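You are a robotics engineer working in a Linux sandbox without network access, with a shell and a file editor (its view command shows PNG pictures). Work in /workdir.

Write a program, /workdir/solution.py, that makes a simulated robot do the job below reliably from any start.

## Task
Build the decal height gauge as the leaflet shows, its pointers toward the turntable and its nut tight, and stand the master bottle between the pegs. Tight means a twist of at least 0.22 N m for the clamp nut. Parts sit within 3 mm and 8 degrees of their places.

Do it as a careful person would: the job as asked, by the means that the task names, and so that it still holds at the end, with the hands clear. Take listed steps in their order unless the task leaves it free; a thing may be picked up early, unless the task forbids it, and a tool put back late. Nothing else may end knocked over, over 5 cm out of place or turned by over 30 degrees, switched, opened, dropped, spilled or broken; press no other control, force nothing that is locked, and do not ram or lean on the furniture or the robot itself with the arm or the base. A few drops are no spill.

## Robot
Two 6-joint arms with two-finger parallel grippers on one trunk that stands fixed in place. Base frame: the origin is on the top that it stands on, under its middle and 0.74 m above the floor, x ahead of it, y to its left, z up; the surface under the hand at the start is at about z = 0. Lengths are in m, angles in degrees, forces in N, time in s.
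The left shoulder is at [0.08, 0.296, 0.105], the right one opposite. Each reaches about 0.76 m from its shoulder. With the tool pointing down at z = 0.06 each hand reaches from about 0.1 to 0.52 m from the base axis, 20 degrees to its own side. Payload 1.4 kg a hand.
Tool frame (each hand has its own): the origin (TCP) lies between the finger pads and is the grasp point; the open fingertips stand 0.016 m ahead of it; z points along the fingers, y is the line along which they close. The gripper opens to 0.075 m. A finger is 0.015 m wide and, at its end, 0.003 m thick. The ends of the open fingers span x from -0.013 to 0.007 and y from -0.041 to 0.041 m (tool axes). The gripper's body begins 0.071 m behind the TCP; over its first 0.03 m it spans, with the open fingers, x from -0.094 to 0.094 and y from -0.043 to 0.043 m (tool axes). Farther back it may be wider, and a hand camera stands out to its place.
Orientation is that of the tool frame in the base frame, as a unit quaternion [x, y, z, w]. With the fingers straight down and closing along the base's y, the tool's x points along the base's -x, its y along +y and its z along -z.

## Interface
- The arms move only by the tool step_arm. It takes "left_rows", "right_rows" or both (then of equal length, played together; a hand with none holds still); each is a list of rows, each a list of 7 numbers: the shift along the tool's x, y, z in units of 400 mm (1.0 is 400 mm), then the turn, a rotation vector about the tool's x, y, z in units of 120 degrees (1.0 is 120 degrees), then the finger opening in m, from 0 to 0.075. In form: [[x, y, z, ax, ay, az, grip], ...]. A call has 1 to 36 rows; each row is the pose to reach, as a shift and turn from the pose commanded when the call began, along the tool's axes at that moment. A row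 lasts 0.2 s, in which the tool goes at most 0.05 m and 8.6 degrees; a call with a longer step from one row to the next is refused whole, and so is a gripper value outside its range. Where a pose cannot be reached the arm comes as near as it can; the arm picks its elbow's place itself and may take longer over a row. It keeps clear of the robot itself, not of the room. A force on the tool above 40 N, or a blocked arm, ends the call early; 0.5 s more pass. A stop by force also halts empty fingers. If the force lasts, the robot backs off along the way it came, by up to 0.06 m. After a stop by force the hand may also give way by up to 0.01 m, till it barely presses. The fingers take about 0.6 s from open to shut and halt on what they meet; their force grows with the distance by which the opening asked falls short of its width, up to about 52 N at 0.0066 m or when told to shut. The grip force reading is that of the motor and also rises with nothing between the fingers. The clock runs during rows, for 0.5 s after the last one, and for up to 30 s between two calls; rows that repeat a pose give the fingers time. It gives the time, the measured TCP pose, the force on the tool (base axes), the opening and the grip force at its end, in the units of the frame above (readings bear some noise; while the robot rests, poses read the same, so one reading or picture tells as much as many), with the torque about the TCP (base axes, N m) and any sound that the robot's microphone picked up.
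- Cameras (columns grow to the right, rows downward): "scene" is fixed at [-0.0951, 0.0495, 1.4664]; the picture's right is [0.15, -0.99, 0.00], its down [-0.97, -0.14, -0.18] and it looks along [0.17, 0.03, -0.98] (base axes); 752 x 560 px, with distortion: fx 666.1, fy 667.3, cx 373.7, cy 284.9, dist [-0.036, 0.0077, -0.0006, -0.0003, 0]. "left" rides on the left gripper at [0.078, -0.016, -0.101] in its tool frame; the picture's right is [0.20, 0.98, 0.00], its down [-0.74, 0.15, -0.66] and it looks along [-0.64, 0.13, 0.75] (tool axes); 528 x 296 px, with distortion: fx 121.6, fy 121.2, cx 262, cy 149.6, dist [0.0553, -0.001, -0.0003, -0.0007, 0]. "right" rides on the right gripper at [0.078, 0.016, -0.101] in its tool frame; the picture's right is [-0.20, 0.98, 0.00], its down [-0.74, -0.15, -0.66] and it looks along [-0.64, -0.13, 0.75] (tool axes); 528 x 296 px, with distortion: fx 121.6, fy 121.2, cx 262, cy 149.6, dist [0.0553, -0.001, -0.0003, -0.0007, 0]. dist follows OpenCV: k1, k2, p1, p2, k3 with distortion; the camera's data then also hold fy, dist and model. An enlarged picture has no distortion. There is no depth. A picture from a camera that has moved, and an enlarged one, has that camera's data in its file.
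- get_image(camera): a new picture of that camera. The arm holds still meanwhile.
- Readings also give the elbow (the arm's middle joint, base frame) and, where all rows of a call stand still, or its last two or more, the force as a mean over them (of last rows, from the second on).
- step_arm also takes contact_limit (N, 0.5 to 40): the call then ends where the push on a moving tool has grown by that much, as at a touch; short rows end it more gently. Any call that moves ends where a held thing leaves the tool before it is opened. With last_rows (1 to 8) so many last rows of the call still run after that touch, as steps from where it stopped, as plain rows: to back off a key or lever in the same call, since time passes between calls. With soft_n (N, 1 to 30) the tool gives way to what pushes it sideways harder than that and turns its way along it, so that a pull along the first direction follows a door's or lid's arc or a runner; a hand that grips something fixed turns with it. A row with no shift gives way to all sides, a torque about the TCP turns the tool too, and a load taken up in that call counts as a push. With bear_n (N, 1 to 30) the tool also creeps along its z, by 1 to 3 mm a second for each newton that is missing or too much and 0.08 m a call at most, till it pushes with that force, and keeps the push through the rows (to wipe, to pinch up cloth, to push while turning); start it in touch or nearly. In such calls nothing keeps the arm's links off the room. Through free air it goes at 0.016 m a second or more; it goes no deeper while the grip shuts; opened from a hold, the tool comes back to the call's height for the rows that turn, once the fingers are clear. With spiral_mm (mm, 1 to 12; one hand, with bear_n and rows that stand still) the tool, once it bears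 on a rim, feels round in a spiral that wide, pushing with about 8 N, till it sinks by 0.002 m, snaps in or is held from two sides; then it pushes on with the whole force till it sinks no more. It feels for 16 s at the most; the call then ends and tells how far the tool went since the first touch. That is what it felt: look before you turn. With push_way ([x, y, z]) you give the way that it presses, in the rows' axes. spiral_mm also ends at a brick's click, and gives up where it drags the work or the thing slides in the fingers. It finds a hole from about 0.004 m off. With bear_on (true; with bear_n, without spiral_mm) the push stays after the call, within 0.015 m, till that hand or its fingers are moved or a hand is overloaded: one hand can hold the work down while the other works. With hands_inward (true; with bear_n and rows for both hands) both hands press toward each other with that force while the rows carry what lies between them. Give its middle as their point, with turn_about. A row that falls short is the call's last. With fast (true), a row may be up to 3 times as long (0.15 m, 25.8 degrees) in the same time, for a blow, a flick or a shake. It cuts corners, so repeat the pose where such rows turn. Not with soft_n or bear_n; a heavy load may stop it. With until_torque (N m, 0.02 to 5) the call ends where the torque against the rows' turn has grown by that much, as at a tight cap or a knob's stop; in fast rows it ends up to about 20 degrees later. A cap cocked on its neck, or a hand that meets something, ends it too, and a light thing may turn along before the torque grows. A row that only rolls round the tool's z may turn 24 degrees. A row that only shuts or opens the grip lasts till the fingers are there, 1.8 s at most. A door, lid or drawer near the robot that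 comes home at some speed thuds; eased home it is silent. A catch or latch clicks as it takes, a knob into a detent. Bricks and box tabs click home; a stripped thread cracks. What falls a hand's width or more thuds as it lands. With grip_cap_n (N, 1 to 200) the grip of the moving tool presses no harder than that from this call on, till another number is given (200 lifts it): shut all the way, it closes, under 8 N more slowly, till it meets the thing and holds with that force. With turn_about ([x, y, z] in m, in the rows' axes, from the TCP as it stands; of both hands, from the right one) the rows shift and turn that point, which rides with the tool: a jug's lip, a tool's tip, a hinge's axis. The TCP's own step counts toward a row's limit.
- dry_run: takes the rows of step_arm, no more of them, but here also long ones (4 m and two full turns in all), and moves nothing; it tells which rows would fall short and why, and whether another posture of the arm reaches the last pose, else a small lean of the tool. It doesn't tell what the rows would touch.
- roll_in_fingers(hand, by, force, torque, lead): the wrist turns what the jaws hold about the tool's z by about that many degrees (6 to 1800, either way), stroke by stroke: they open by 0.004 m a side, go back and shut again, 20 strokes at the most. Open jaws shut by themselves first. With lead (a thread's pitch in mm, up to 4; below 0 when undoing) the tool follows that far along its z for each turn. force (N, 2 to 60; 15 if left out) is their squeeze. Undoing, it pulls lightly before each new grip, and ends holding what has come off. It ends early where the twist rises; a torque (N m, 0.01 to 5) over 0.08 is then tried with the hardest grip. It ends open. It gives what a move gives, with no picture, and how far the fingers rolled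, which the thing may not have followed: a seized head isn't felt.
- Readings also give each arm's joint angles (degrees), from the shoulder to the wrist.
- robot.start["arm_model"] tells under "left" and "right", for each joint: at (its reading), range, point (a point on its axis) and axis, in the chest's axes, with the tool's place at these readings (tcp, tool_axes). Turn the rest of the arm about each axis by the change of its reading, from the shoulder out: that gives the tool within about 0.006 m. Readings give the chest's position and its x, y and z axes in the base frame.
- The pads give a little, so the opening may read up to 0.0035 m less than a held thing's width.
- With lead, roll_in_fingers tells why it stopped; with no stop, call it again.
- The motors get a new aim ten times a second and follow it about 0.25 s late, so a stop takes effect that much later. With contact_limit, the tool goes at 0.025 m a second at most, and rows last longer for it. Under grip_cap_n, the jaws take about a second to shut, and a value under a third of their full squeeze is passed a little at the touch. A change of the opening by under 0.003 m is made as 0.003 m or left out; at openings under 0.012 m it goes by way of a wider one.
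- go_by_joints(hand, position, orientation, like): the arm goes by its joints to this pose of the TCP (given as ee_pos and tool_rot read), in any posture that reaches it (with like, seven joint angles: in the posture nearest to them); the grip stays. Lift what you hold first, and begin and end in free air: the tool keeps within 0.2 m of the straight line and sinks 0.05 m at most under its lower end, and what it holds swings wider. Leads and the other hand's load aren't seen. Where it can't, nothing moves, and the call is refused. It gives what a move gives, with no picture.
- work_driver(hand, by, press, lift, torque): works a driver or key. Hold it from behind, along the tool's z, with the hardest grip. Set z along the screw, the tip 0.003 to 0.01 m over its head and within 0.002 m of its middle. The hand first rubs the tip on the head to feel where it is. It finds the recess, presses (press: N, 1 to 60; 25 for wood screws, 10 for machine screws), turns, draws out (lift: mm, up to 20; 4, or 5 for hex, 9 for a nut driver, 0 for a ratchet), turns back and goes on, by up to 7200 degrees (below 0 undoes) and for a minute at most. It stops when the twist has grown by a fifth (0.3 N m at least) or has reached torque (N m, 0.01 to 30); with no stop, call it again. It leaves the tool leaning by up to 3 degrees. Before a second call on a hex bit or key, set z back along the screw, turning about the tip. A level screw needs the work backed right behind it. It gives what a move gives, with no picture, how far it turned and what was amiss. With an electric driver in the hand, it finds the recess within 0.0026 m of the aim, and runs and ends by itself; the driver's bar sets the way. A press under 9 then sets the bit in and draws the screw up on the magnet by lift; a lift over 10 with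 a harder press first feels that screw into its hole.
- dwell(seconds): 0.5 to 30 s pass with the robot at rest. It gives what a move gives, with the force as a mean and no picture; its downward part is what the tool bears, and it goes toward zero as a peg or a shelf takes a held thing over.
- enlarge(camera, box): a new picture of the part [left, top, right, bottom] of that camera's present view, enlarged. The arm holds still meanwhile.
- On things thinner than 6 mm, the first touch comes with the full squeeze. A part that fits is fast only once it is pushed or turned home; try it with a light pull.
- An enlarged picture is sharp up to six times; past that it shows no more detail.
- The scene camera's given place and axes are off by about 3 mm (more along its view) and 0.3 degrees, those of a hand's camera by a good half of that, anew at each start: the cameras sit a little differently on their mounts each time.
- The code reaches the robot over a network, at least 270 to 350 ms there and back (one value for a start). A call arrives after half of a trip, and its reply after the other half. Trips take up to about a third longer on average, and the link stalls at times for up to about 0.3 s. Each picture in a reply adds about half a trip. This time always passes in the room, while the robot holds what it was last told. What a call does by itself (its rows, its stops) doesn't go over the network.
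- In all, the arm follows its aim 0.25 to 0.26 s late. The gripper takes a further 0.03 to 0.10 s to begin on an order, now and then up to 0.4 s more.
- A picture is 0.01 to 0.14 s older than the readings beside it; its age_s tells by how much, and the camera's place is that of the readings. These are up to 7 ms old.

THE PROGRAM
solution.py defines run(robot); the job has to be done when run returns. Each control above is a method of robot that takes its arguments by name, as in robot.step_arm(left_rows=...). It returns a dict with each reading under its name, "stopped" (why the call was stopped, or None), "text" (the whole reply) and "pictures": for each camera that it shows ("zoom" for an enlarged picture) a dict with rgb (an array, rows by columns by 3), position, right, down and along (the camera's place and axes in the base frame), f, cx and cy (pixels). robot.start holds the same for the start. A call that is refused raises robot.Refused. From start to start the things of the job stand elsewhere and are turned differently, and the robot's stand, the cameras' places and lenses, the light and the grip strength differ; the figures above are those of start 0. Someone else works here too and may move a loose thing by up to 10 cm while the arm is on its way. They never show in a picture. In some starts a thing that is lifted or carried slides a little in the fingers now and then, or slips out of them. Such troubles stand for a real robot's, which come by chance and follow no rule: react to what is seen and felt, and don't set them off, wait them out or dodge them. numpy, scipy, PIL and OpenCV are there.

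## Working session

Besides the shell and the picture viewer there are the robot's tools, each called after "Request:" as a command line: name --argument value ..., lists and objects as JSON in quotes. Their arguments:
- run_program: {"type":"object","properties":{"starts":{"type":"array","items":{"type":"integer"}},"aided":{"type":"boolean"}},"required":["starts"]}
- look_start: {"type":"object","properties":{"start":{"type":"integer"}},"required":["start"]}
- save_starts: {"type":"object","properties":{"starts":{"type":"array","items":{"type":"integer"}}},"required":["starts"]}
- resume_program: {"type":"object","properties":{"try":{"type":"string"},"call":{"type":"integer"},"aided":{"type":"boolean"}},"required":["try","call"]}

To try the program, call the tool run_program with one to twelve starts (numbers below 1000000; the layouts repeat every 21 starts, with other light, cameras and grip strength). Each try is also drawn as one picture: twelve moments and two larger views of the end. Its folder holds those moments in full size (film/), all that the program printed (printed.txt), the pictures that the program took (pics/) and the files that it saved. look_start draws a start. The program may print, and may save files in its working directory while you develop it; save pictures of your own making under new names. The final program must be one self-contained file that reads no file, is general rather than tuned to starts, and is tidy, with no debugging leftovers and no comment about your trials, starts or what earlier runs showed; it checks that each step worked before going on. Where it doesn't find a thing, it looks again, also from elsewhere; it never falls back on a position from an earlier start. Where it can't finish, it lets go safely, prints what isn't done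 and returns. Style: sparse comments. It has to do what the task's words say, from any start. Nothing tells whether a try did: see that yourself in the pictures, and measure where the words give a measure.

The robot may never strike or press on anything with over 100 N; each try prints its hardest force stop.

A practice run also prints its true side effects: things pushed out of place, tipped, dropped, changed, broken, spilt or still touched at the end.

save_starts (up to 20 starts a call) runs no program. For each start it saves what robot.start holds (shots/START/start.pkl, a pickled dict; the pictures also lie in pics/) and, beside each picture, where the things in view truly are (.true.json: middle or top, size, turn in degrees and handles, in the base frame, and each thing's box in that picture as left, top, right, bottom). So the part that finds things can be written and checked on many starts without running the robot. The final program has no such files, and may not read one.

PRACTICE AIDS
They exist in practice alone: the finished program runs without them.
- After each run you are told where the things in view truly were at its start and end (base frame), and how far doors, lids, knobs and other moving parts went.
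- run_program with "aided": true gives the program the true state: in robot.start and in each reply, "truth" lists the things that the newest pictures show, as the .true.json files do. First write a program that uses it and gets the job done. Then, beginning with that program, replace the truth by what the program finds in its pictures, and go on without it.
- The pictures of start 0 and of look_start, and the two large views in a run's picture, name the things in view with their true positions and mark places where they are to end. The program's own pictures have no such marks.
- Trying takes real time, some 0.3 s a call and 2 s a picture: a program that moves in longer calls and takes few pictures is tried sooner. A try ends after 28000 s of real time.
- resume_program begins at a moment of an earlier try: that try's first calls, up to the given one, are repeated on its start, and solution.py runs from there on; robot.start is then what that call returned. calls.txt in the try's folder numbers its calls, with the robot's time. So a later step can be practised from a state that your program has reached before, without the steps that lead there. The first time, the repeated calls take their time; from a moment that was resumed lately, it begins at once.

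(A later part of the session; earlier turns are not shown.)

```bash
cd /workdir; cat src/a_kin.py src/b_shapes.py
```

```text
"""Builds the decal height gauge and stands the master bottle on its turntable."""
import itertools
import math
from collections import namedtuple

import cv2
import numpy as np
from scipy.spatial.transform import Rotation

EX, EY, EZ = np.eye(3)
DEG = math.pi / 180
MM = 0.001


class Trouble(Exception):
    """A step did not work."""


# Geometry. Most of it takes single values and stacks of them alike.

def turns(axis, angle):
    c, s = np.cos(angle), np.sin(angle)
    R = np.zeros(np.shape(angle) + (3, 3))
    i, j = (axis + 1) % 3, (axis + 2) % 3
    R[..., axis, axis] = 1
    R[..., i, i] = R[..., j, j] = c
    R[..., j, i], R[..., i, j] = s, -s
    return R


def pose(R=np.eye(3), p=(0, 0, 0)):
    T = np.zeros(np.broadcast_shapes(np.shape(R)[:-2], np.shape(p)[:-1]) + (4, 4))
    T[..., :3, :3], T[..., :3, 3], T[..., 3, 3] = R, p, 1
    return T


def shift(x=0.0, y=0.0, z=0.0):
    return pose(p=np.stack(np.broadcast_arrays(x, y, z), -1))


def spin(angle, axis=2):
    return pose(turns(axis, angle))


def inv(T):
    R = np.swapaxes(T[..., :3, :3], -1, -2)
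    return pose(R, -(R @ T[..., :3, 3:])[..., 0])


def apply(T, P):
    return np.asarray(P) @ np.swapaxes(T[..., :3, :3], -1, -2) + (T[:3, 3] if T.ndim == 2 else T[..., None, :3, 3])


def rot(v):
    return cv2.Rodrigues(np.array(v, float))[0]


def rotvec(R):
    v = np.array([R[2, 1] - R[1, 2], R[0, 2] - R[2, 0], R[1, 0] - R[0, 1]]) / 2
    s = norm(v)
    return v * math.atan2(s, (R[0, 0] + R[1, 1] + R[2, 2] - 1) / 2) / s if s > 1e-12 else v


def from_quaternion(q):
    v = np.array(q[:3], float)
    return rot(v * 2 * math.atan2(norm(v), q[3]) / max(norm(v), 1e-12))


def twist(x):
    return pose(rot(x[3:]), x[:3])


def screw(T):
    """Carries a small motion (shift, turn) out of the frame T into the frame that T is given in."""
    A = np.zeros((6, 6))
    A[:3, :3] = A[3:, 3:] = T[:3, :3]
    A[:3, 3:] = np.cross(T[:3, 3], T[:3, :3].T).T
    return A


def norm(v):
    return np.sqrt(np.square(v).sum(-1))


def wrap(a, period=2 * math.pi):
    return (a + period / 2) % period - period / 2


def yaw_of(T):
    return math.atan2(T[1, 0], T[0, 0])


def spread(shift_mm, turn_deg):
    return np.concatenate([np.broadcast_to(shift_mm, 3) * MM, np.broadcast_to(turn_deg, 3) * DEG])


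# The arms' kinematics.

SIDE = {'left': 1.0, 'right': -1.0}
UPPER, FORE, FORE_UP, WRIST, HAND, HAND_OFF = 0.264, 0.245, 0.06, 0.074, 0.1663, 0.044
JOINT_AXES = (2, 1, 1, 1, 2, 0)
JOINT_PLACES = ((0, 0, 0), (0.02, 0, 0), (0, 0, UPPER), (FORE, 0, FORE_UP), (WRIST, 0, 0), (0, 0, 0))
TOOL = pose(turns(1, math.pi / 2), (HAND, 0, -HAND_OFF))


def links(q):
    """The frames of five links and the tool, seen from the arm's root."""
    frames = [spin(q[..., 0])]
    for j in range(1, 6):
        frames.append(frames[-1] @ pose(turns(JOINT_AXES[j], q[..., j]), JOINT_PLACES[j]))
    frames[5] = frames[5] @ TOOL
    return np.stack(frames, -3)


def joint_lines(frames):
    return frames[[0, 1, 2, 3, 4, 4], :3, 3], frames[[0, 1, 2, 3, 4, 4], :3, JOINT_AXES]


def jacobian(frames, point):
    P, A = joint_lines(frames)
    return np.vstack([np.cross(A, point - P).T, A.T])


def solve_joints(T):
    """Joint angles for a tool pose seen from the root, whatever their limits; NaN where it is out of reach."""
    wrist = T @ inv(TOOL)
    w = wrist[..., :3, 3]
    swing, out = np.arctan2(w[..., 1], w[..., 0]), norm(w[..., :2])
    M = turns(2, -swing) @ wrist[..., :3, :3]
    pitch = wrap(np.arctan2(-M[..., 2, 0], M[..., 0, 0]) - math.pi / 2) + math.pi / 2
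    r, z = out - 0.02 - WRIST * np.cos(pitch), w[..., 2] + WRIST * np.sin(pitch)
    d, fore = np.hypot(r, z), math.hypot(FORE, FORE_UP)
    with np.errstate(invalid='ignore'):
        upper = np.arctan2(r, z) - np.arccos((UPPER ** 2 + d * d - fore ** 2) / (2 * UPPER * d))
    lower = math.atan2(FORE_UP, FORE) - np.arctan2(z - UPPER * np.cos(upper), r - UPPER * np.sin(upper))
    return np.stack([swing, upper, lower - upper, pitch - lower, np.arcsin(np.clip(M[..., 1, 0], -1, 1)),
                     np.arctan2(-M[..., 1, 2], M[..., 1, 1])], -1)


def aimed(heading, tilt):
    """The tool's turn with fingers down, closing across the heading, their tips leaning that way by the tilt."""
    return spin(heading) @ spin(math.pi - tilt, 1)
from a_kin import *
# ---
# Shapes, in mm. A part's origin is on its axis, at its foot.

def lathe(profile, n=32):
    """Faces swept by a (radius, height) outline that runs outward, upward, then inward; n = 4 gives a square."""
    angles = (np.arange(n + 1) + 0.5) * 2 * math.pi / n
    ring = np.stack([np.cos(angles), np.sin(angles)], 1) * (math.sqrt(2) if n == 4 else 1)
    faces = []
    for (r0, z0), (r1, z1) in zip(profile, profile[1:]):
        for u, v in zip(ring, ring[1:]):
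            quad = [(*(v * r0), z0), (*(v * r1), z1), (*(u * r1), z1), (*(u * r0), z0)]
            faces.append(np.array(quad[:3] if r0 == 0 else quad[:2] + quad[3:] if r1 == 0 else quad))
    return faces


def tube(outer, inner, z0, z1, cut_out, cut_in, n=32):
    profile = [(inner + cut_in, z0), (outer - cut_out, z0), (outer, z0 + cut_out), (outer, z1 - cut_out),
               (outer - cut_out, z1), (inner + cut_in, z1), (inner, z1 - cut_in), (inner, z0 + cut_in),
               (inner + cut_in, z0)]
    return lathe([p for p, q in zip(profile, [None] + profile) if p != q], n)


def loft(rings):
    rings = [np.array(ring, float) for ring in rings]
    walls = [np.array([a[i - 1], a[i], b[i], b[i - 1]]) for a, b in zip(rings, rings[1:]) for i in range(len(a))]
    return walls + [rings[-1], rings[0][::-1]]


def prism(outline, z0, z1):
    return loft([[(x, y, z) for x, y in outline] for z in (z0, z1)])


def block(x0, x1, y0, y1, z0, z1):
    return prism([(x0, y0), (x1, y0), (x1, y1), (x0, y1)], z0, z1)


def moved(faces, T):
    return [apply(T, f) for f in faces]


class Shape:
    """Faces that hide what lies behind them, edges that may show in a picture, and points spread over the skin."""

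    def __init__(self, *bodies, marks=()):
        triangles, edges = [], []
        for k, faces in enumerate(bodies + tuple(marks)):
            shared = {}
            for f in faces:
                normal = np.cross(f, np.roll(f, -1, 0)).sum(0)
                if k < len(bodies):
                    triangles += [f[[0, i, i + 1]] for i in range(1, len(f) - 1)]
                corners = [tuple(p) for p in np.round(f, 3) + 0.0]
                for a, b in zip(corners, corners[1:] + corners[:1]):
                    shared.setdefault((min(a, b), max(a, b)), []).append(normal / norm(normal))
            edges += [[a, b, *n] for (a, b), n in shared.items() if len(n) == 2 and n[0] @ n[1] < 0.9999]
        edges = np.array(edges)
        self.triangles = V = np.array(triangles) * MM
        self.a, self.b, self.n0, self.n1 = edges[:, 0] * MM, edges[:, 1] * MM, edges[:, 2], edges[:, 3]
        self.bend = np.arccos(np.clip((self.n0 * self.n1).sum(1), -1, 1))
        self.low, self.high = V.min((0, 1)), V.max((0, 1))
        self.middle = (self.low + self.high) / 2
        self.radius = norm(V - self.middle).max()
        area = np.cross(V[:, 1] - V[:, 0], V[:, 2] - V[:, 0])
        dice = np.random.default_rng(0)
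        k = np.searchsorted(np.cumsum(norm(area)), (np.arange(240) + 0.5) / 240 * norm(area).sum())
        self.skin = (V[k] * dice.dirichlet([2, 2, 2], len(k))[..., None]).sum(1)
        self.skin_normals = area[k] / norm(area[k])[:, None]


def box(x0, x1, y0, y1, z0, z1):
    return (x0 + x1) / 2, (y0 + y1) / 2, (z0 + z1) / 2, (x1 - x0) / 2, (y1 - y0) / 2, (z1 - z0) / 2, 0


def drum(r, z0, z1, x=0):
    return x, 0, (z0 + z1) / 2, r, r, (z1 - z0) / 2, 1


Grip = namedtuple('Grip', 'ahead z heading width awkward')


def grip(width, z, heading=0, ahead=0, awkward=False):
    return Grip(ahead * MM, z * MM, heading * DEG, width * MM, awkward)


class Kind:
    """A sort of thing: its look, a spot that shows well, rough solids, symmetry (0 folds: round), rests and grips."""

    def __init__(self, shape, colour, spot, solids, folds=0, two_sided=False, rests=(), grips=(), floor=0, weight=0.2):
        self.shape, self.colour, self.folds, self.two_sided = shape, colour, folds, two_sided
        self.spot, self.spot_size = np.array(spot[:3]) * MM, spot[3] * MM
        self.solids = np.array(solids, float) * ([MM] * 6 + [1])
        self.height = shape.high[2]
        self.rests = [np.eye(4)] + [shift(z=z * MM) @ spin(tip * DEG, axis) @ shift(z=-at * MM)
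                                    for axis, tip, at, z in rests]
        self.grips, self.floor, self.weight = grips, floor * MM, weight


def ring(colour, outer, inner, height, cut_out=0.5, cut_in=1.0, marks=()):
    return Kind(Shape(tube(outer, inner, 0, height, cut_out, cut_in), marks=marks), colour, (0, 0, 0.6 * height, 1.2 * outer),
                [drum(outer, 0, height)], 0, True, [(1, 90, height / 2, outer)],
                [grip(2 * outer, min(height - 6, 0.65 * height))])


SPINDLE, SOCKET, PEG_CIRCLE = 40, -68, 43
SPACERS = {'yellow': 16, 'green': 28, 'orange': 46, 'purple': 20}
QUARTERS = spin(np.arange(4) * math.pi / 2)


def make_kinds():
    slab = loft([[(x * (110 - cut), y * (70 - cut), z) for x, y in ((-1, -1), (1, -1), (1, 1), (-1, 1))]
                 for cut, z in ((0, 0.6), (0, 11.2), (0.8, 12))])
    screw_head = lathe([(0, 0), (4.6, 0), (4.6, 0.3), (0, 0.31)], 16)
    plate = Shape(slab, moved(lathe([(0, 0), (6, 0), (6, 32.4), (4.4, 34), (0, 34)], 24), shift(SPINDLE)),
                  moved(tube(18, 8.3, -2, 32, 0, 1.2, 4), shift(SOCKET)),
                  marks=[moved(screw_head, shift(x, y, 12.6)) for x in (-98, 98) for y in (-58, 58)])
    hole = moved(lathe([(5.8, 14), (4.9, 14.01), (4.3, 13.4), (4.3, 12)], 16), shift(PEG_CIRCLE))
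    spoke = [(20.2, -11, 0), (55, -11, 0), (55, 0, 0), (55, 11, 0), (20.2, 11, 0), (18.6, 13.5, 0), (16.3, 16.3, 0), (13.5, 18.6, 0)]
    star = apply(QUARTERS, spoke).reshape(-1, 3)
    bore = star / norm(star)[:, None]
    rings = (11.4 * bore, star, star + 14 * EZ, 11.4 * bore + 14 * EZ, 10.4 * bore + 13 * EZ, 10.4 * bore + EZ, 11.4 * bore)
    cross = Shape(loft(rings)[:-2], marks=[moved(hole, T) for T in QUARTERS])
    peg = Shape(lathe([(0, 0), (3, 0), (4, 1), (4, 11), (7, 11), (7, 22.6), (4.5, 27), (0, 27)], 24))
    column = Shape(lathe([(0, 0), (6.8, 0), (8, 1.2), (8, 20)], 4), lathe([(0, 19), (15, 19), (15, 24), (0, 24)]),
                   lathe([(6, 23), (6, 177), (4, 181), (0, 181)], 4),
                   lathe([(4, 180), (4, 204.8), (2.8, 206), (0, 206)], 24))
    pointer = Shape(tube(15, 6.35, 0, 12, 0, 1.5, 4), prism([(14, -8.2), (54, -3), (64, 0), (54, 3), (14, 8.2)], 3, 9))
    nut = Shape(lathe([(4.9, 0), (9.3, 0), (9.3, 6.2), (17.7, 6.2), (17.7, 20), (4.9, 20), (4.9, 0)]))
    bottle = Shape(lathe([(0, 0), (31.5, 0), (33.3, 3), (35.6, 40), (39.7, 120), (40.6, 148), (39.3, 160), (35.3, 168),
                          (31, 171.7), (26, 174.3), (16.6, 178.3), (16.6, 207.5), (0, 207.5)], 40))
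    lean = spin(-60.7 * DEG, 0)
    leaflet = Shape(moved(block(-210, 210, -308, 0, -2, 0), lean), marks=[moved(block(-191, -83, -85, -13, 0, 0.1), lean)])
    leaflet.skin = apply(lean, [(x, y, 0) for x in (-186, -175, -165, -92) for y in range(-78, -15, 6)]) * MM
    leaflet.skin_normals = np.tile(lean[:3, 2], (len(leaflet.skin), 1))
    kinds = {
        'plate': Kind(plate, 'blue', (0, 0, 12, 80), [box(-110, 110, -70, 70, 0, 12), drum(6, 0, 34, SPINDLE),
                                      box(SOCKET - 18, SOCKET + 18, -18, 18, 0, 32)], 1),
        'leaflet': Kind(leaflet, 'blue', (-137, -24, 43, 55), [box(-210, 210, -200, -z * 151 / 269, z, z + 15) for z in range(0, 270, 15)], 1),
        'rack': Kind(Shape(block(-95, 95, -20, 20, 0, 14)), 'wood', (0, 0, 14, 50), [box(-95, 95, -20, 20, 0, 14)], 2),
        'holder': Kind(Shape(block(-40, 40, -25, 25, 0, 5), tube(20, 8.4, -2, 26, 0, 1.5, 4)), 'wood',
                       (0, 0, 12, 32), [box(-40, 40, -25, 25, 0, 6), box(-20, 20, -20, 20, 0, 26)], 2),
        'bottle': Kind(bottle, 'red', (0, 0, 130, 55), [drum(36, 0, 45), drum(40.6, 45, 168), drum(33, 168, 176), drum(16.6, 176, 208)],
                       rests=[(1, 87.1, 100, 38.6)], grips=[grip(33, 190)], floor=179, weight=3.9),
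        'bush': ring('bronze', 10, 6.4, 22, 0.8, 0.8),
        'bearing': ring('steel', 22, 10.4, 11, marks=[lathe([(21, 3.85), (22, 3.85), (22, 7.15), (21, 7.15)])]),
        'cross': Kind(cross, 'black', (0, 0, 12, 40), [drum(23, 0, 14), box(-55, 55, -11, 11, 0, 14), box(-11, 11, -55, 55, 0, 14)], 4,
                      grips=[grip(47.5, 7, 45), grip(22, 7, 0, -42, True)]),
        'peg': Kind(peg, 'white', (0, 0, 20, 9), [drum(4, 0, 11), drum(7, 11, 27)], rests=[(1, 90, 13.5, 7), (1, 180, 0, 27)],
                    grips=[grip(14, 18)], floor=11),
        'column': Kind(column, 'steel', (0, 0, 24, 16), [box(-8, 8, -8, 8, 0, 19), drum(15, 19, 24), box(-6, 6, -6, 6, 24, 181),
                                         drum(4, 181, 206)], 4, rests=[(1, 93.3, 103, 10.3)], weight=1.1,
                       grips=[grip(12, z) for z in (163, 140, 110)] + [grip(8, 197, a, 0, True) for a in (0, 30, 60)]),
        'washer': ring('steel', 15, 4.6, 9),
        'nut': Kind(nut, 'black', (0, 0, 16, 20), [drum(10, 0, 6), drum(18, 6, 20)], rests=[(1, 180, 0, 20), (1, 90, 13, 17.6)],
                    grips=[grip(36, 14)], floor=2)}
    for colour, height in SPACERS.items():
        kinds[colour + ' spacer'] = ring(colour, 13, 9.05, height)
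        kinds[colour + ' pointer'] = Kind(pointer, colour, (10, 0, 9, 22), [box(-15, 15, -15, 15, 0, 12), box(15, 40, -8, 8, 3, 9),
                                                            box(40, 64, -5, 5, 3, 9)], 1, True, [(0, 90, 6, 15)],
                                          [grip(30, 6, a) for a in (0, 180)] + [grip(30, 6, a, -16, True) for a in (90, -90)])
    return kinds


KINDS = make_kinds()

# Cuts through a finger, in the tool's frame: z, from x, to x, inner y, outer y.
FINGER = np.array([(-61, -76, 5.9, 4.5, 25), (-42.6, -58, 5.9, 3.3, 20.3), (-12.5, -30, 5.9, 1.2, 7.55),
                   (0.4, -17.4, 5.9, 0.15, 5.3), (14.8, -4.8, 5.9, 0.25, 2.75)])
FINGER_RINGS = np.array([[(x0, y0, z), (x1, y0, z), (x1, y1, z), (x0, y1, z)] for z, x0, x1, y0, y1 in FINGER])
FINGERS = {side: Shape(loft(FINGER_RINGS[:, ::side] * [1, side, 1])) for side in (1, -1)}
PALM = Shape(block(-95, 8, -43, 43, -85, -59))


def clearance(points, T, solids):
    """How far each point lies from the nearest of the solids that stand at T; below zero within them."""
    d = np.abs(apply(inv(T), points)[..., None, :] - solids[:, :3])
    d[..., :2] = np.where(solids[:, 6:] > 0, norm(d[..., :2])[..., None] * [1, 0], d[..., :2])
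    d -= solids[:, 3:6]
    return (norm(np.maximum(d, 0)) + np.minimum(d.max(-1), 0)).min(-1)
```

```bash
cd /workdir; cat src/d_model.py src/e_sight.py
```

```text
from c_vision import *
# ---
# What is believed about the robot and the things. One Kalman filter holds small corrections to all of it.
# Each locate() gives a pose in the base frame and the matrix that turns the corrections into its motion.

class Belief:
    SIZE = 260

    def __init__(self):
        self.x, self.P, self.used = np.zeros(self.SIZE), np.zeros((self.SIZE, self.SIZE)), 0

    def add(self, sigma):
        part = slice(self.used, self.used + len(sigma))
        self.used = part.stop
        self.fade(part, sigma, 0)
        return part

    def fade(self, part, sigma, keep):
        self.x[part] *= keep
        self.P[part] *= keep
        self.P[:, part] *= keep
        self.P[part, part] += (1 - keep ** 2) * np.diag(np.square(sigma))

    def update(self, A, C, found):
        """Takes in a fit of the motion A x, whose covariance before it, with noise, was C."""
        PA = self.P @ A.T
        gain = PA @ np.linalg.inv(np.eye(6) + found.information @ C)
        self.x += gain @ found.pull
        self.P -= gain @ found.information @ PA.T
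        self.P = (self.P + self.P.T) / 2


class Frame:
    """A pose within a parent frame, with a correction about a pivot along the parent's axes."""

    def __init__(self, belief, parent, T, sigma):
        self.belief, self.part = belief, belief.add(sigma)
        self.attach(parent, T, sigma)

    def attach(self, parent, T, sigma, pivot=None):
        self.parent, self.pivot = parent, pose(p=T[:3, 3] if pivot is None else pivot)
        self.rest = inv(self.pivot) @ T
        self.belief.fade(self.part, sigma, 0)

    @property
    def local(self):
        return self.pivot @ twist(self.belief.x[self.part]) @ self.rest

    @property
    def pose(self):
        return self.parent.pose @ self.local if self.parent else self.local

    def locate(self):
        T, S = self.parent.locate() if self.parent else (np.eye(4), np.zeros((6, Belief.SIZE)))
        S[:, self.part] = screw(T @ self.pivot @ pose(p=self.belief.x[self.part][:3]))
        return T @ self.local, S


class Thing(Frame):
    def __init__(self, belief, name, kind):
        super().__init__(belief, None, np.eye(4), np.zeros(6))
        self.name, self.kind = name, KINDS[kind]
        self.known = self.placed = False
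        self.misses, self.play, self.vague = 0, np.zeros(6), 4 * MM * (name == 'leaflet')
        self.refuted = []

    def loosen(self, sigma):
        self.belief.P[self.part, self.part] += np.diag(np.square(sigma))

    @property
    def middle(self):
        return apply(self.pose, self.kind.shape.middle)


class Camera(Frame):
    def __init__(self, belief, name, parent, picture, tool, sigma):
        U, _, V = np.linalg.svd(np.array([picture['right'], picture['down'], picture['along']], float).T)
        super().__init__(belief, parent, inv(tool) @ pose(U @ V, picture['position']), sigma)
        self.name, self.size = name, np.array(picture['rgb'].shape[1::-1])
        self.focal = np.array([picture['f'], picture.get('fy', picture['f'])])
        self.centre, self.lens = np.array([picture['cx'], picture['cy']]), picture.get('dist', (0, 0))
        self.bench = None

    def box(self, point, zoom):
        """The part of the picture, enlarged by zoom, that has the point as near its middle as may be."""
        X = apply(inv(self.pose), point)
        x = X[:2] / max(X[2], 0.3 * norm(X))
        uv = x * (1 + self.lens[0] * (x @ x) + self.lens[1] * (x @ x) ** 2) * self.focal + self.centre
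        half = self.size / zoom / 2
        uv = np.clip(uv, half, self.size - half)
        return [*(uv - half), *(uv + half)]


def row_of_balls(link, a, b, radius, count):
    return [(link, *p, radius) for p in np.linspace(a, b, count)]


def arm_balls(side):
    """Balls that fill the arm, but for its fingers: link, centre and radius."""
    lens = (87, -19 * side, -112)
    balls = [(0, 0, 0, -75, 46), (0, 20, 0, -12, 56), (2, 0, 0, 0, 58), (2, 25, 0, 55, 56), (3, 0, 0, 0, 46),
             (3, 38, 0, 40, 40), (3, 74, 0, 62, 45), (5, -85, 0, -95, 22), (5, *lens, 16.5)]
    balls += row_of_balls(1, (0, 0, 45), (0, 0, 225), 44, 6) + row_of_balls(2, (70, 0, 60), (210, 0, 60), 42, 5)
    balls += row_of_balls(4, (-12, 0, 0), (66, 0, 0), 33, 4) + row_of_balls(5, (-8, 0, -123), lens, 8, 9)[:-1]
    for y in (-34, -17, 0, 17, 34):
        balls += row_of_balls(5, (-86, y, -71), (-1, y, -71), 14, 6)
    return np.array(balls)


def finger_points():
    corners = FINGER_RINGS[:, [0, 1, 2, 3, 0]]
    points = []
    for z in (14.8, 11, 7, 2, -4, -11, -19, -28, -38, -49, -60):
        ring_ = np.array([[np.interp(z, FINGER[:, 0], corners[:, i, k]) for k in range(3)] for i in range(5)])
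        for a, b in zip(ring_, ring_[1:]):
            points += list(np.linspace(a, b, int(norm(b - a) / (6 + (16 - z) / 5)) + 1, endpoint=False))
    return (np.array(points) + [0.6, 0, 1]) * MM


FINGER_POINTS = finger_points()
POST = np.array(row_of_balls(0, (0, 0, 110), (-157, 0, 547), 27, 16) + [(0, -150, 0, 610, 45), (0, -120, 0, 680, 85),
                                                                        (0, 0, 0, 70, 50), (0, 0, 0, 20, 58)])[:, 1:] * MM


class ArmModel:
    """An arm as it truly stands: its readings, corrected for its mounting, joint offsets, play and sag."""
    DRIFT = np.array([0.1, 0.1, 0.12, 0.15, 0.15, 0.2]) * DEG

    def __init__(self, belief, hand, start):
        self.belief, self.hand, self.side = belief, hand, SIDE[hand]
        self.low = np.array([-159 - 12.5 * self.side, -86, -86, -86, -80, -116]) * DEG
        self.high = np.array([159 - 12.5 * self.side, 116, 83, 86.3, 80, 116]) * DEG
        self.origin = shift(0.06, 0.3 * self.side, 0.105)
        self.root = Frame(belief, None, self.origin, spread(4, 1.0))
        self.zeros = belief.add(np.array([0.3, 1.3, 1.3, 1.5, 1.5, 1.5]) * DEG)
        self.backlash = belief.add(np.array([0.15, 0.1, 0.1, 0.15, 0.2, 0.3]) * DEG)
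        self.sag = belief.add(np.array([0, 0.1, 0.15, 0.4, 0.5, 0]) * DEG)
        self.drift = belief.add(self.DRIFT)
        self.q, self.lean, self.payload, self.cached = self.joints_of(start), np.zeros(6), 0.0, None
        self.gap = start[hand + '_finger_gap']
        self.camera = Camera(belief, hand, self, start['pictures'][hand], self.read_pose(start),
                             spread((1.7, 1.7, 3), 0.17))
        self.fingers = Frame(belief, self, np.eye(4), spread((0.4, 0.15, 0.4), 0.2))
        balls = arm_balls(self.side)
        self.ball_links, self.ball_places, self.radii = balls[:, 0].astype(int), balls[:, 1:4] * MM, balls[:, 4] * MM

    def read_pose(self, reply):
        return pose(from_quaternion(reply[self.hand + '_tool_rot']), reply[self.hand + '_ee_pos'])

    def joints_of(self, reply):
        """The joint angles that best agree with all that a reply tells of the arm."""
        r, s = reply[self.hand + '_joint angles'], self.side
        q = np.array([-s * r[0], r[1], r[3] - 90, r[4], s * (r[5] - 90), -s * r[6]]) * DEG
        frames, T = self.origin @ links(q), self.read_pose(reply)
        J, elbow = jacobian(frames, frames[5, :3, 3]), jacobian(frames, frames[2, :3, 3])[:3] * [1, 1, 0, 0, 0, 0]
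        miss = np.concatenate([T[:3, 3] - frames[5, :3, 3], rotvec(T[:3, :3] @ frames[5, :3, :3].T),
                               reply[self.hand + '_elbow'] - frames[2, :3, 3], np.zeros(6)])
        weight = 1 / np.repeat([1e-4, 1e-3, 1.5e-4, 8e-4], [3, 3, 3, 6])
        return q + np.linalg.lstsq(np.vstack([J, elbow, np.eye(6)]) * weight[:, None], miss * weight, rcond=None)[0]

    def kept(self, q):
        return 0.97 * math.exp(-norm(q - self.q) / (25 * DEG))

    def take_reading(self, reply):
        q = self.joints_of(reply)
        if norm(q - self.q) > 0.1 * DEG:
            self.belief.fade(self.drift, self.DRIFT, self.kept(q))
        self.q, self.gap = q, reply[self.hand + '_finger_gap']

    def loads(self, q):
        """The moments of the arm's weight about its joints."""
        frames = links(q)
        centres = frames[2, :3, 3], frames[3, :3, 3], apply(frames[5], (-0.04, 0, -0.11)), frames[5, :3, 3]
        return sum(-weight * jacobian(frames, centre)[2] * (np.arange(6) <= last) for centre, weight, last
                   in zip(centres, (10, 7, 10, self.payload), (1, 2, 5, 5)))

    def offsets(self, q, lean, kept=1.0):
        x = self.belief.x
        return x[self.zeros] + x[self.backlash] * lean + x[self.sag] * self.loads(q) + x[self.drift] * kept

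    @property
    def frames(self):
        key = self.q.tobytes(), self.lean.tobytes(), self.belief.x.tobytes()
        if self.cached is None or self.cached[0] != key:
            self.cached = key, self.root.pose @ links(self.q + self.offsets(self.q, self.lean)), self.loads(self.q)
        return self.cached[1]

    @property
    def pose(self):
        return self.frames[5]

    def locate(self):
        S, J = self.root.locate()[1], jacobian(self.frames, np.zeros(3))
        S[:, self.zeros] = S[:, self.drift] = J
        S[:, self.backlash], S[:, self.sag] = J * self.lean, J * self.cached[2]
        return self.pose, S

    def balls(self, frames):
        T = frames[..., self.ball_links, :3, :]
        return (T[..., :3] @ self.ball_places[..., None])[..., 0] + T[..., 3]

    def finger_poses(self):
        return [(FINGERS[side], self.fingers.pose @ shift(y=side * self.gap / 2)) for side in (1, -1)]
from d_model import *
# ---
STACK = [f'{colour} {part}' for colour in SPACERS for part in ('spacer', 'pointer')]
PEGS = [f'peg {k + 1}' for k in range(4)]
ORDER = ['bush', 'bearing', 'cross', *PEGS, 'column', *STACK, 'washer', 'nut', 'bottle']
FIXTURES = ['plate', 'leaflet', 'rack', 'holder']
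SEEN = 0.42
BENCH = np.array([(-0.6, -0.44), (0.61, 0.37)])  # Its top, seen from the plate that is screwed to it.


Sighting = namedtuple('Sighting', 'score pose fit')


class Sight:
    """Finds things in pictures and keeps track of them."""

    def __init__(self, robot, make_arm):
        self.robot, self.belief = robot, Belief()
        self.arms = [make_arm(self.belief, hand, robot) for hand in SIDE]
        self.scene = Camera(self.belief, 'scene', None, robot.start['pictures']['scene'], np.eye(4),
                            spread((3, 3, 6), 0.3))
        self.things = {name: Thing(self.belief, name, name.rstrip(' 1234')) for name in FIXTURES + ORDER}
        self.plate = self.things['plate']

    def known(self):
        return [thing for thing in self.things.values() if thing.known]

    def screens(self, view, but=None, posed=None):
        shapes = [(thing.kind.shape, thing.pose) for thing in self.known() if thing is not but and not thing.misses]
        balls = [POST]
        for arm in self.arms:
            own = arm.camera is view.camera
            shapes += [pair for pair in arm.finger_poses() if pair[0] is not but or not own] + [(PALM, arm.pose)] * own
            balls.append(np.c_[arm.balls(arm.frames), arm.radii][(arm.ball_links < 5) | (not own)])
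        balls, eye = np.concatenate(balls), inv(view.camera.pose)
        return Screens([(shape, eye @ T) for shape, T in shapes], apply(eye, balls[:, :3]), balls[:, 3])

    def photo(self, camera, box):
        picture = self.robot.enlarge(camera=camera.name, box=[float(edge) for edge in box])['pictures']['zoom']
        return View(camera, picture['rgb'], picture['f'], (picture['cx'], picture['cy']))

    def panorama(self, camera):
        tile = camera.size / 2.6
        corners = [(camera.size - tile) * [i, j] / 2 for j in range(3) for i in range(3)]
        return stitch([self.photo(camera, [*corner, *corner + tile]) for corner in corners])

    def expect(self, view, shape, T, S):
        """How the corrections move a shape in the view, and the covariance of what a fit of it will find."""
        eye, S_eye = view.camera.locate()
        A, T = screw(inv(T)) @ (S - S_eye), inv(eye) @ T
        ray = apply(T, shape.middle)
        pixel = norm(ray) / view.f
        flaw = (0.25 * pixel + 0.18 * MM) / shape.radius
        noise = np.diag(np.square(spread(0.08 + 0.15 * pixel / MM, 0.05 + 1.3 * flaw / DEG)))
        noise[:3, :3] += np.outer(*[ray @ T[:3, :3] * (flaw + 0.0005)] * 2)
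        about = screw(pose(p=shape.middle))
        return A, A @ self.belief.P @ A.T + about @ noise @ about.T

    @staticmethod
    def measure(view, shape, T, C, screens):
        T = inv(view.camera.pose) @ T
        sway = 3 * math.sqrt(np.trace(C[:3, :3])) + 3 * shape.radius * math.sqrt(np.trace(C[3:, 3:]))
        return fit(view.part(apply(T, shape.middle), 1.3 * shape.radius + sway), shape, T, C, screens)

    def track(self, view, thing, nudged=False):
        """Corrects the belief by what the view shows of a thing. True if seen, False if it should be and is not."""
        shape, (T, S) = thing.kind.shape, thing.locate()
        X = apply(inv(view.camera.pose) @ T, shape.skin)
        if not view.shows(X).any() or shape.radius * view.f / norm(X.mean(0)) < 9:
            return None
        screens, (A, C) = self.screens(view, thing), self.expect(view, shape, T, S)
        found = self.measure(view, shape, T, C, screens)
        if nudged and found:
            wide = C + (A[:, thing.part] * np.square(thing.play)) @ A[:, thing.part].T
            other = self.measure(view, shape, T, wide, screens)
            if other and other.score > max(found.score - 0.01, SEEN) and evidence(other, wide) > evidence(other, C) + 2:
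                thing.loosen(thing.play)
                found, C = other, wide
        view.cache[thing.name] = found
        if found is None or (found.share < 0.25 and found.count < 50):
            return None
        if found.score < SEEN:
            return False if found.share > 0.7 and found.score < 0.3 else None
        if thing.name == 'leaflet':
            C = C + np.diag(np.square(spread(3, 1)))
        self.belief.update(A, C, found)
        thing.misses = 0
        return True

    def track_fingers(self, view, arm):
        for shape, T in arm.finger_poses():
            A, C = self.expect(view, shape, T, arm.fingers.locate()[1])
            C += np.diag(np.square(spread((0.3, 0.5, 0.3), 0.4)))
            found = self.measure(view, shape, T, C, self.screens(view, shape))
            view.cache[shape] = found
            if found and found.score > 0.3:
                self.belief.update(A, C, found)

    def track_all(self, view, focus=()):
        """Tracks all that the view shows; tells for each thing in focus whether it was seen."""
        for thing in sorted(self.known(), key=lambda thing: (thing is not self.plate, -thing.kind.shape.radius)):
            if thing not in focus and not thing.misses and self.track(view, thing) is False and not thing.placed:
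                thing.misses = int(thing.name in ORDER and thing.parent is None)
        return [self.track(view, thing, True) for thing in focus]

    def on_bench(self, points, border=0.0):
        if not self.plate.known:
            return np.ones(points.shape[:-1], bool)
        xy = apply(inv(self.plate.pose), points)[..., :2]
        return ((xy > BENCH[0] + border) & (xy < BENCH[1] - border)).all(-1)

    def learn_bench(self, view):
        """Takes the commonest colour of the top ahead of the robot as the camera's colour of the bench."""
        points = ground((0.28, 0), (0.26, 0.5), 0.015, 0).reshape(-1, 3)
        X = apply(inv(view.camera.pose), points[self.on_bench(points, 0.03)])
        X = X[view.shows(X)]
        X = X[~self.screens(view).hide(X)] if len(X) else X
        if len(X) > 150:
            logs = view.logs_at(X[None])[0]
            tints = logs[:, ::2] - logs[:, 1:2]
            alike = norm(tints[::8, None] - tints) < 0.03
            greenish = (tints[::8] < 0.02).all(1) & (logs[::8, 1] > np.percentile(logs[:, 1], 90) - 0.7)
            view.camera.bench = np.median(logs[alike[(alike.sum(1) * greenish).argmax()]], 0)

    def floor_under(self, thing, point):
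        """The height at which a thing rests that stands or lies there."""
        for name, height in (('rack', 3 * MM if thing.name in PEGS else 14 * MM), ('plate', 12 * MM)):
            under = self.things[name]
            if under.known and clearance(point * [1, 1, 0] + [0, 0, MM], under.pose, under.kind.solids) < 0:
                return height
        return 0.0

    def crowded(self, thing, T):
        """Whether the thing would stand within another one."""
        points = apply(T, thing.kind.shape.skin)
        return any((clearance(points, other.pose, other.kind.solids) < -2.5 * MM).mean() > 0.12 for other in self.known()
                   if other is not thing and not other.misses and (other.name, thing.kind) != ('rack', KINDS['peg']))

    def seeds(self, view, thing, height, screens, near, reach):
        """Places at that height where a patch of the thing's colour shows."""
        size = thing.kind.spot_size
        points = ground(near, (reach + size,) * 2, size / 5, height)
        X = apply(inv(view.camera.pose), points)
        image = likeness(view.logs_at(X) - view.camera.bench, thing.kind.colour) * view.shows(X)
        image = cv2.GaussianBlur(image, (0, 0), 2.8)
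        beside = [np.roll(image, (round(11 * math.cos(a)), round(11 * math.sin(a))), (0, 1)) for a in np.arange(8) * math.pi / 4]
        patches = image - np.sort(beside, 0)[-3]
        peaks = (patches > 0.1) & (patches >= cv2.dilate(patches, np.ones((9, 9))))
        points, X, patches = points[peaks], X[peaks], patches[peaks]
        free = self.on_bench(points, -0.01 - 0.2 * height) & (size * view.f > 7 * norm(X))
        free[free] = ~screens.hide(X[free])
        for other in self.known():
            if other is not thing and other.name in ORDER and not other.misses:
                free &= clearance(points, other.pose, other.kind.solids) > 0
        return points[free][np.argsort(-patches[free])]

    def guesses(self, view, thing, rest, screens, near, reach):
        kind, eye = thing.kind, view.camera.pose
        middle = apply(rest, kind.spot if rest[2, 2] > 0.9 else kind.shape.middle)
        folds = kind.folds if abs(rest[2, 2]) > 0.9 else 1
        corners = apply(rest, kind.shape.a) - middle
        span = norm(corners[:, :2]).max()
        for point in self.seeds(view, thing, middle[2], screens, near, reach)[:8 if folds == 1 else 24]:
            X, slack = apply(inv(eye), point), max(0.6 * kind.spot_size, min(0.6 * span, 0.05))
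            part = view.part(X, 1.1 * norm(corners).max() + slack, 400)
            scale = part.f / norm(X)
            count = math.ceil(min(span * scale * 1.2, 90) / folds) if folds else 1
            tries = []
            for yaw in np.arange(count) / count * 2 * math.pi / max(folds, 1):
                stand = spin(yaw) @ shift(*-middle) @ rest
                score, moved_by = slide_fit(part, kind, inv(eye) @ shift(*point) @ stand, int(slack * scale + 4))
                tries.append((score, yaw, tuple(moved_by), stand))
            for score, yaw, moved_by, stand in sorted(tries, reverse=True)[:2]:
                ray = eye[:3, :3] @ part.rays(part.pixels(X) + moved_by)
                height = middle[2] + self.floor_under(thing, point)
                yield score, shift(*eye[:3, 3] + ray * (height - eye[2, 3]) / ray[2]) @ stand

    def judge(self, view, thing, T, screens, stuck=False):
        """How well a thing at about that pose explains the view, that pose, and its fit."""
        shape, (eye, S) = thing.kind.shape, view.camera.locate()
        middle, skew = apply(T, shape.middle), math.sqrt(np.trace(S[3:] @ self.belief.P @ S[3:].T) / 3)
        C = np.diag(np.square(spread((1, 1, 2), 5) if stuck else spread((3, 3, 0.1), (skew / DEG, skew / DEG, 5))))
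        C[:3, :3] += np.outer(*[skew * (middle - eye[:3, 3])] * 2)
        about = screw(inv(T) @ shift(*middle))
        part = view.part(apply(inv(eye), middle), 1.3 * shape.radius + 0.012, 500)
        found = fit(part, shape, inv(eye) @ T, about @ C @ about.T, screens)
        if found is None or found.share < 0.4 or any(norm(middle - place) < 0.015 for place in thing.refuted):
            return Sighting(0.0, T, found)
        fitted = T @ twist(found.motion)
        skin = facing(shape, inv(eye) @ fitted)
        skin = skin[view.shows(skin) & ~screens.hide(skin)]
        if len(skin) < 8 or (self.crowded(thing, fitted) and not stuck) or not self.on_bench(middle, -0.01):
            return Sighting(0.0, T, found)
        colour = likeness(view.logs_at(skin[None]) - view.camera.bench, thing.kind.colour).mean()
        return Sighting(found.score * min(1.0, 0.4 + colour) * min(1.0, 0.45 + 0.65 * found.share) * (colour > 0.25), T, found)

    def search(self, view, thing, rests, near=(0.2, 0), reach=0.85):
        screens = self.screens(view, thing)
        guesses = [guess for rest in rests for guess in self.guesses(view, thing, rest, screens, near, reach)]
        judged = [self.judge(view, thing, T, screens) for score, T in sorted(guesses, key=lambda pair: -pair[0])[:6]]
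        return max(judged, key=lambda sighting: sighting.score, default=Sighting(0.0, None, None))

    def settle(self, thing, T, mm):
        """Takes a thing as resting loose at that pose, to within so many millimetres."""
        tilt = 0.15 if abs(T[2, 2]) > 0.99 else 1.0
        yaw = mm / 2 if thing.kind.folds or abs(T[2, 2]) < 0.9 else 0
        thing.attach(None, T, spread((mm, mm, 0.3 + tilt / 2), (tilt, tilt, yaw)), apply(T, thing.kind.shape.middle))
        thing.known, thing.placed, thing.misses, thing.play = True, False, 0, spread((4, 4, 1), (0, 0, 6 * bool(yaw)))

    def find(self, view, thing, lying, near=(0.2, 0), reach=0.85):
        """Searches a view for a thing and takes it in."""
        best = self.search(view, thing, thing.kind.rests[:1], near, reach)
        if lying and best.score < 0.6 and thing.kind.rests[1:]:
            other = self.search(view, thing, thing.kind.rests[1:], near, reach)
            best = other if other.score > max(best.score + 0.08, lying) else best
        if thing is self.plate and best.score:
            other = self.judge(view, thing, best.pose @ spin(math.pi), self.screens(view, thing))
            worse, best = sorted([best, other], key=lambda sighting: sighting.score)
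            if best.score < worse.score + 0.06:
                return False
        if best.score < 0.48:
            return False
        self.settle(thing, best.pose, 30)
        self.belief.update(*self.expect(view, thing.kind.shape, *thing.locate()), best.fit)
        return True


def ground(near, reach, cell, height):
    return np.stack(np.meshgrid(*[c + np.arange(-r, r, cell) for c, r in zip(near, reach)], [height]), -1)[:, :, 0]
```

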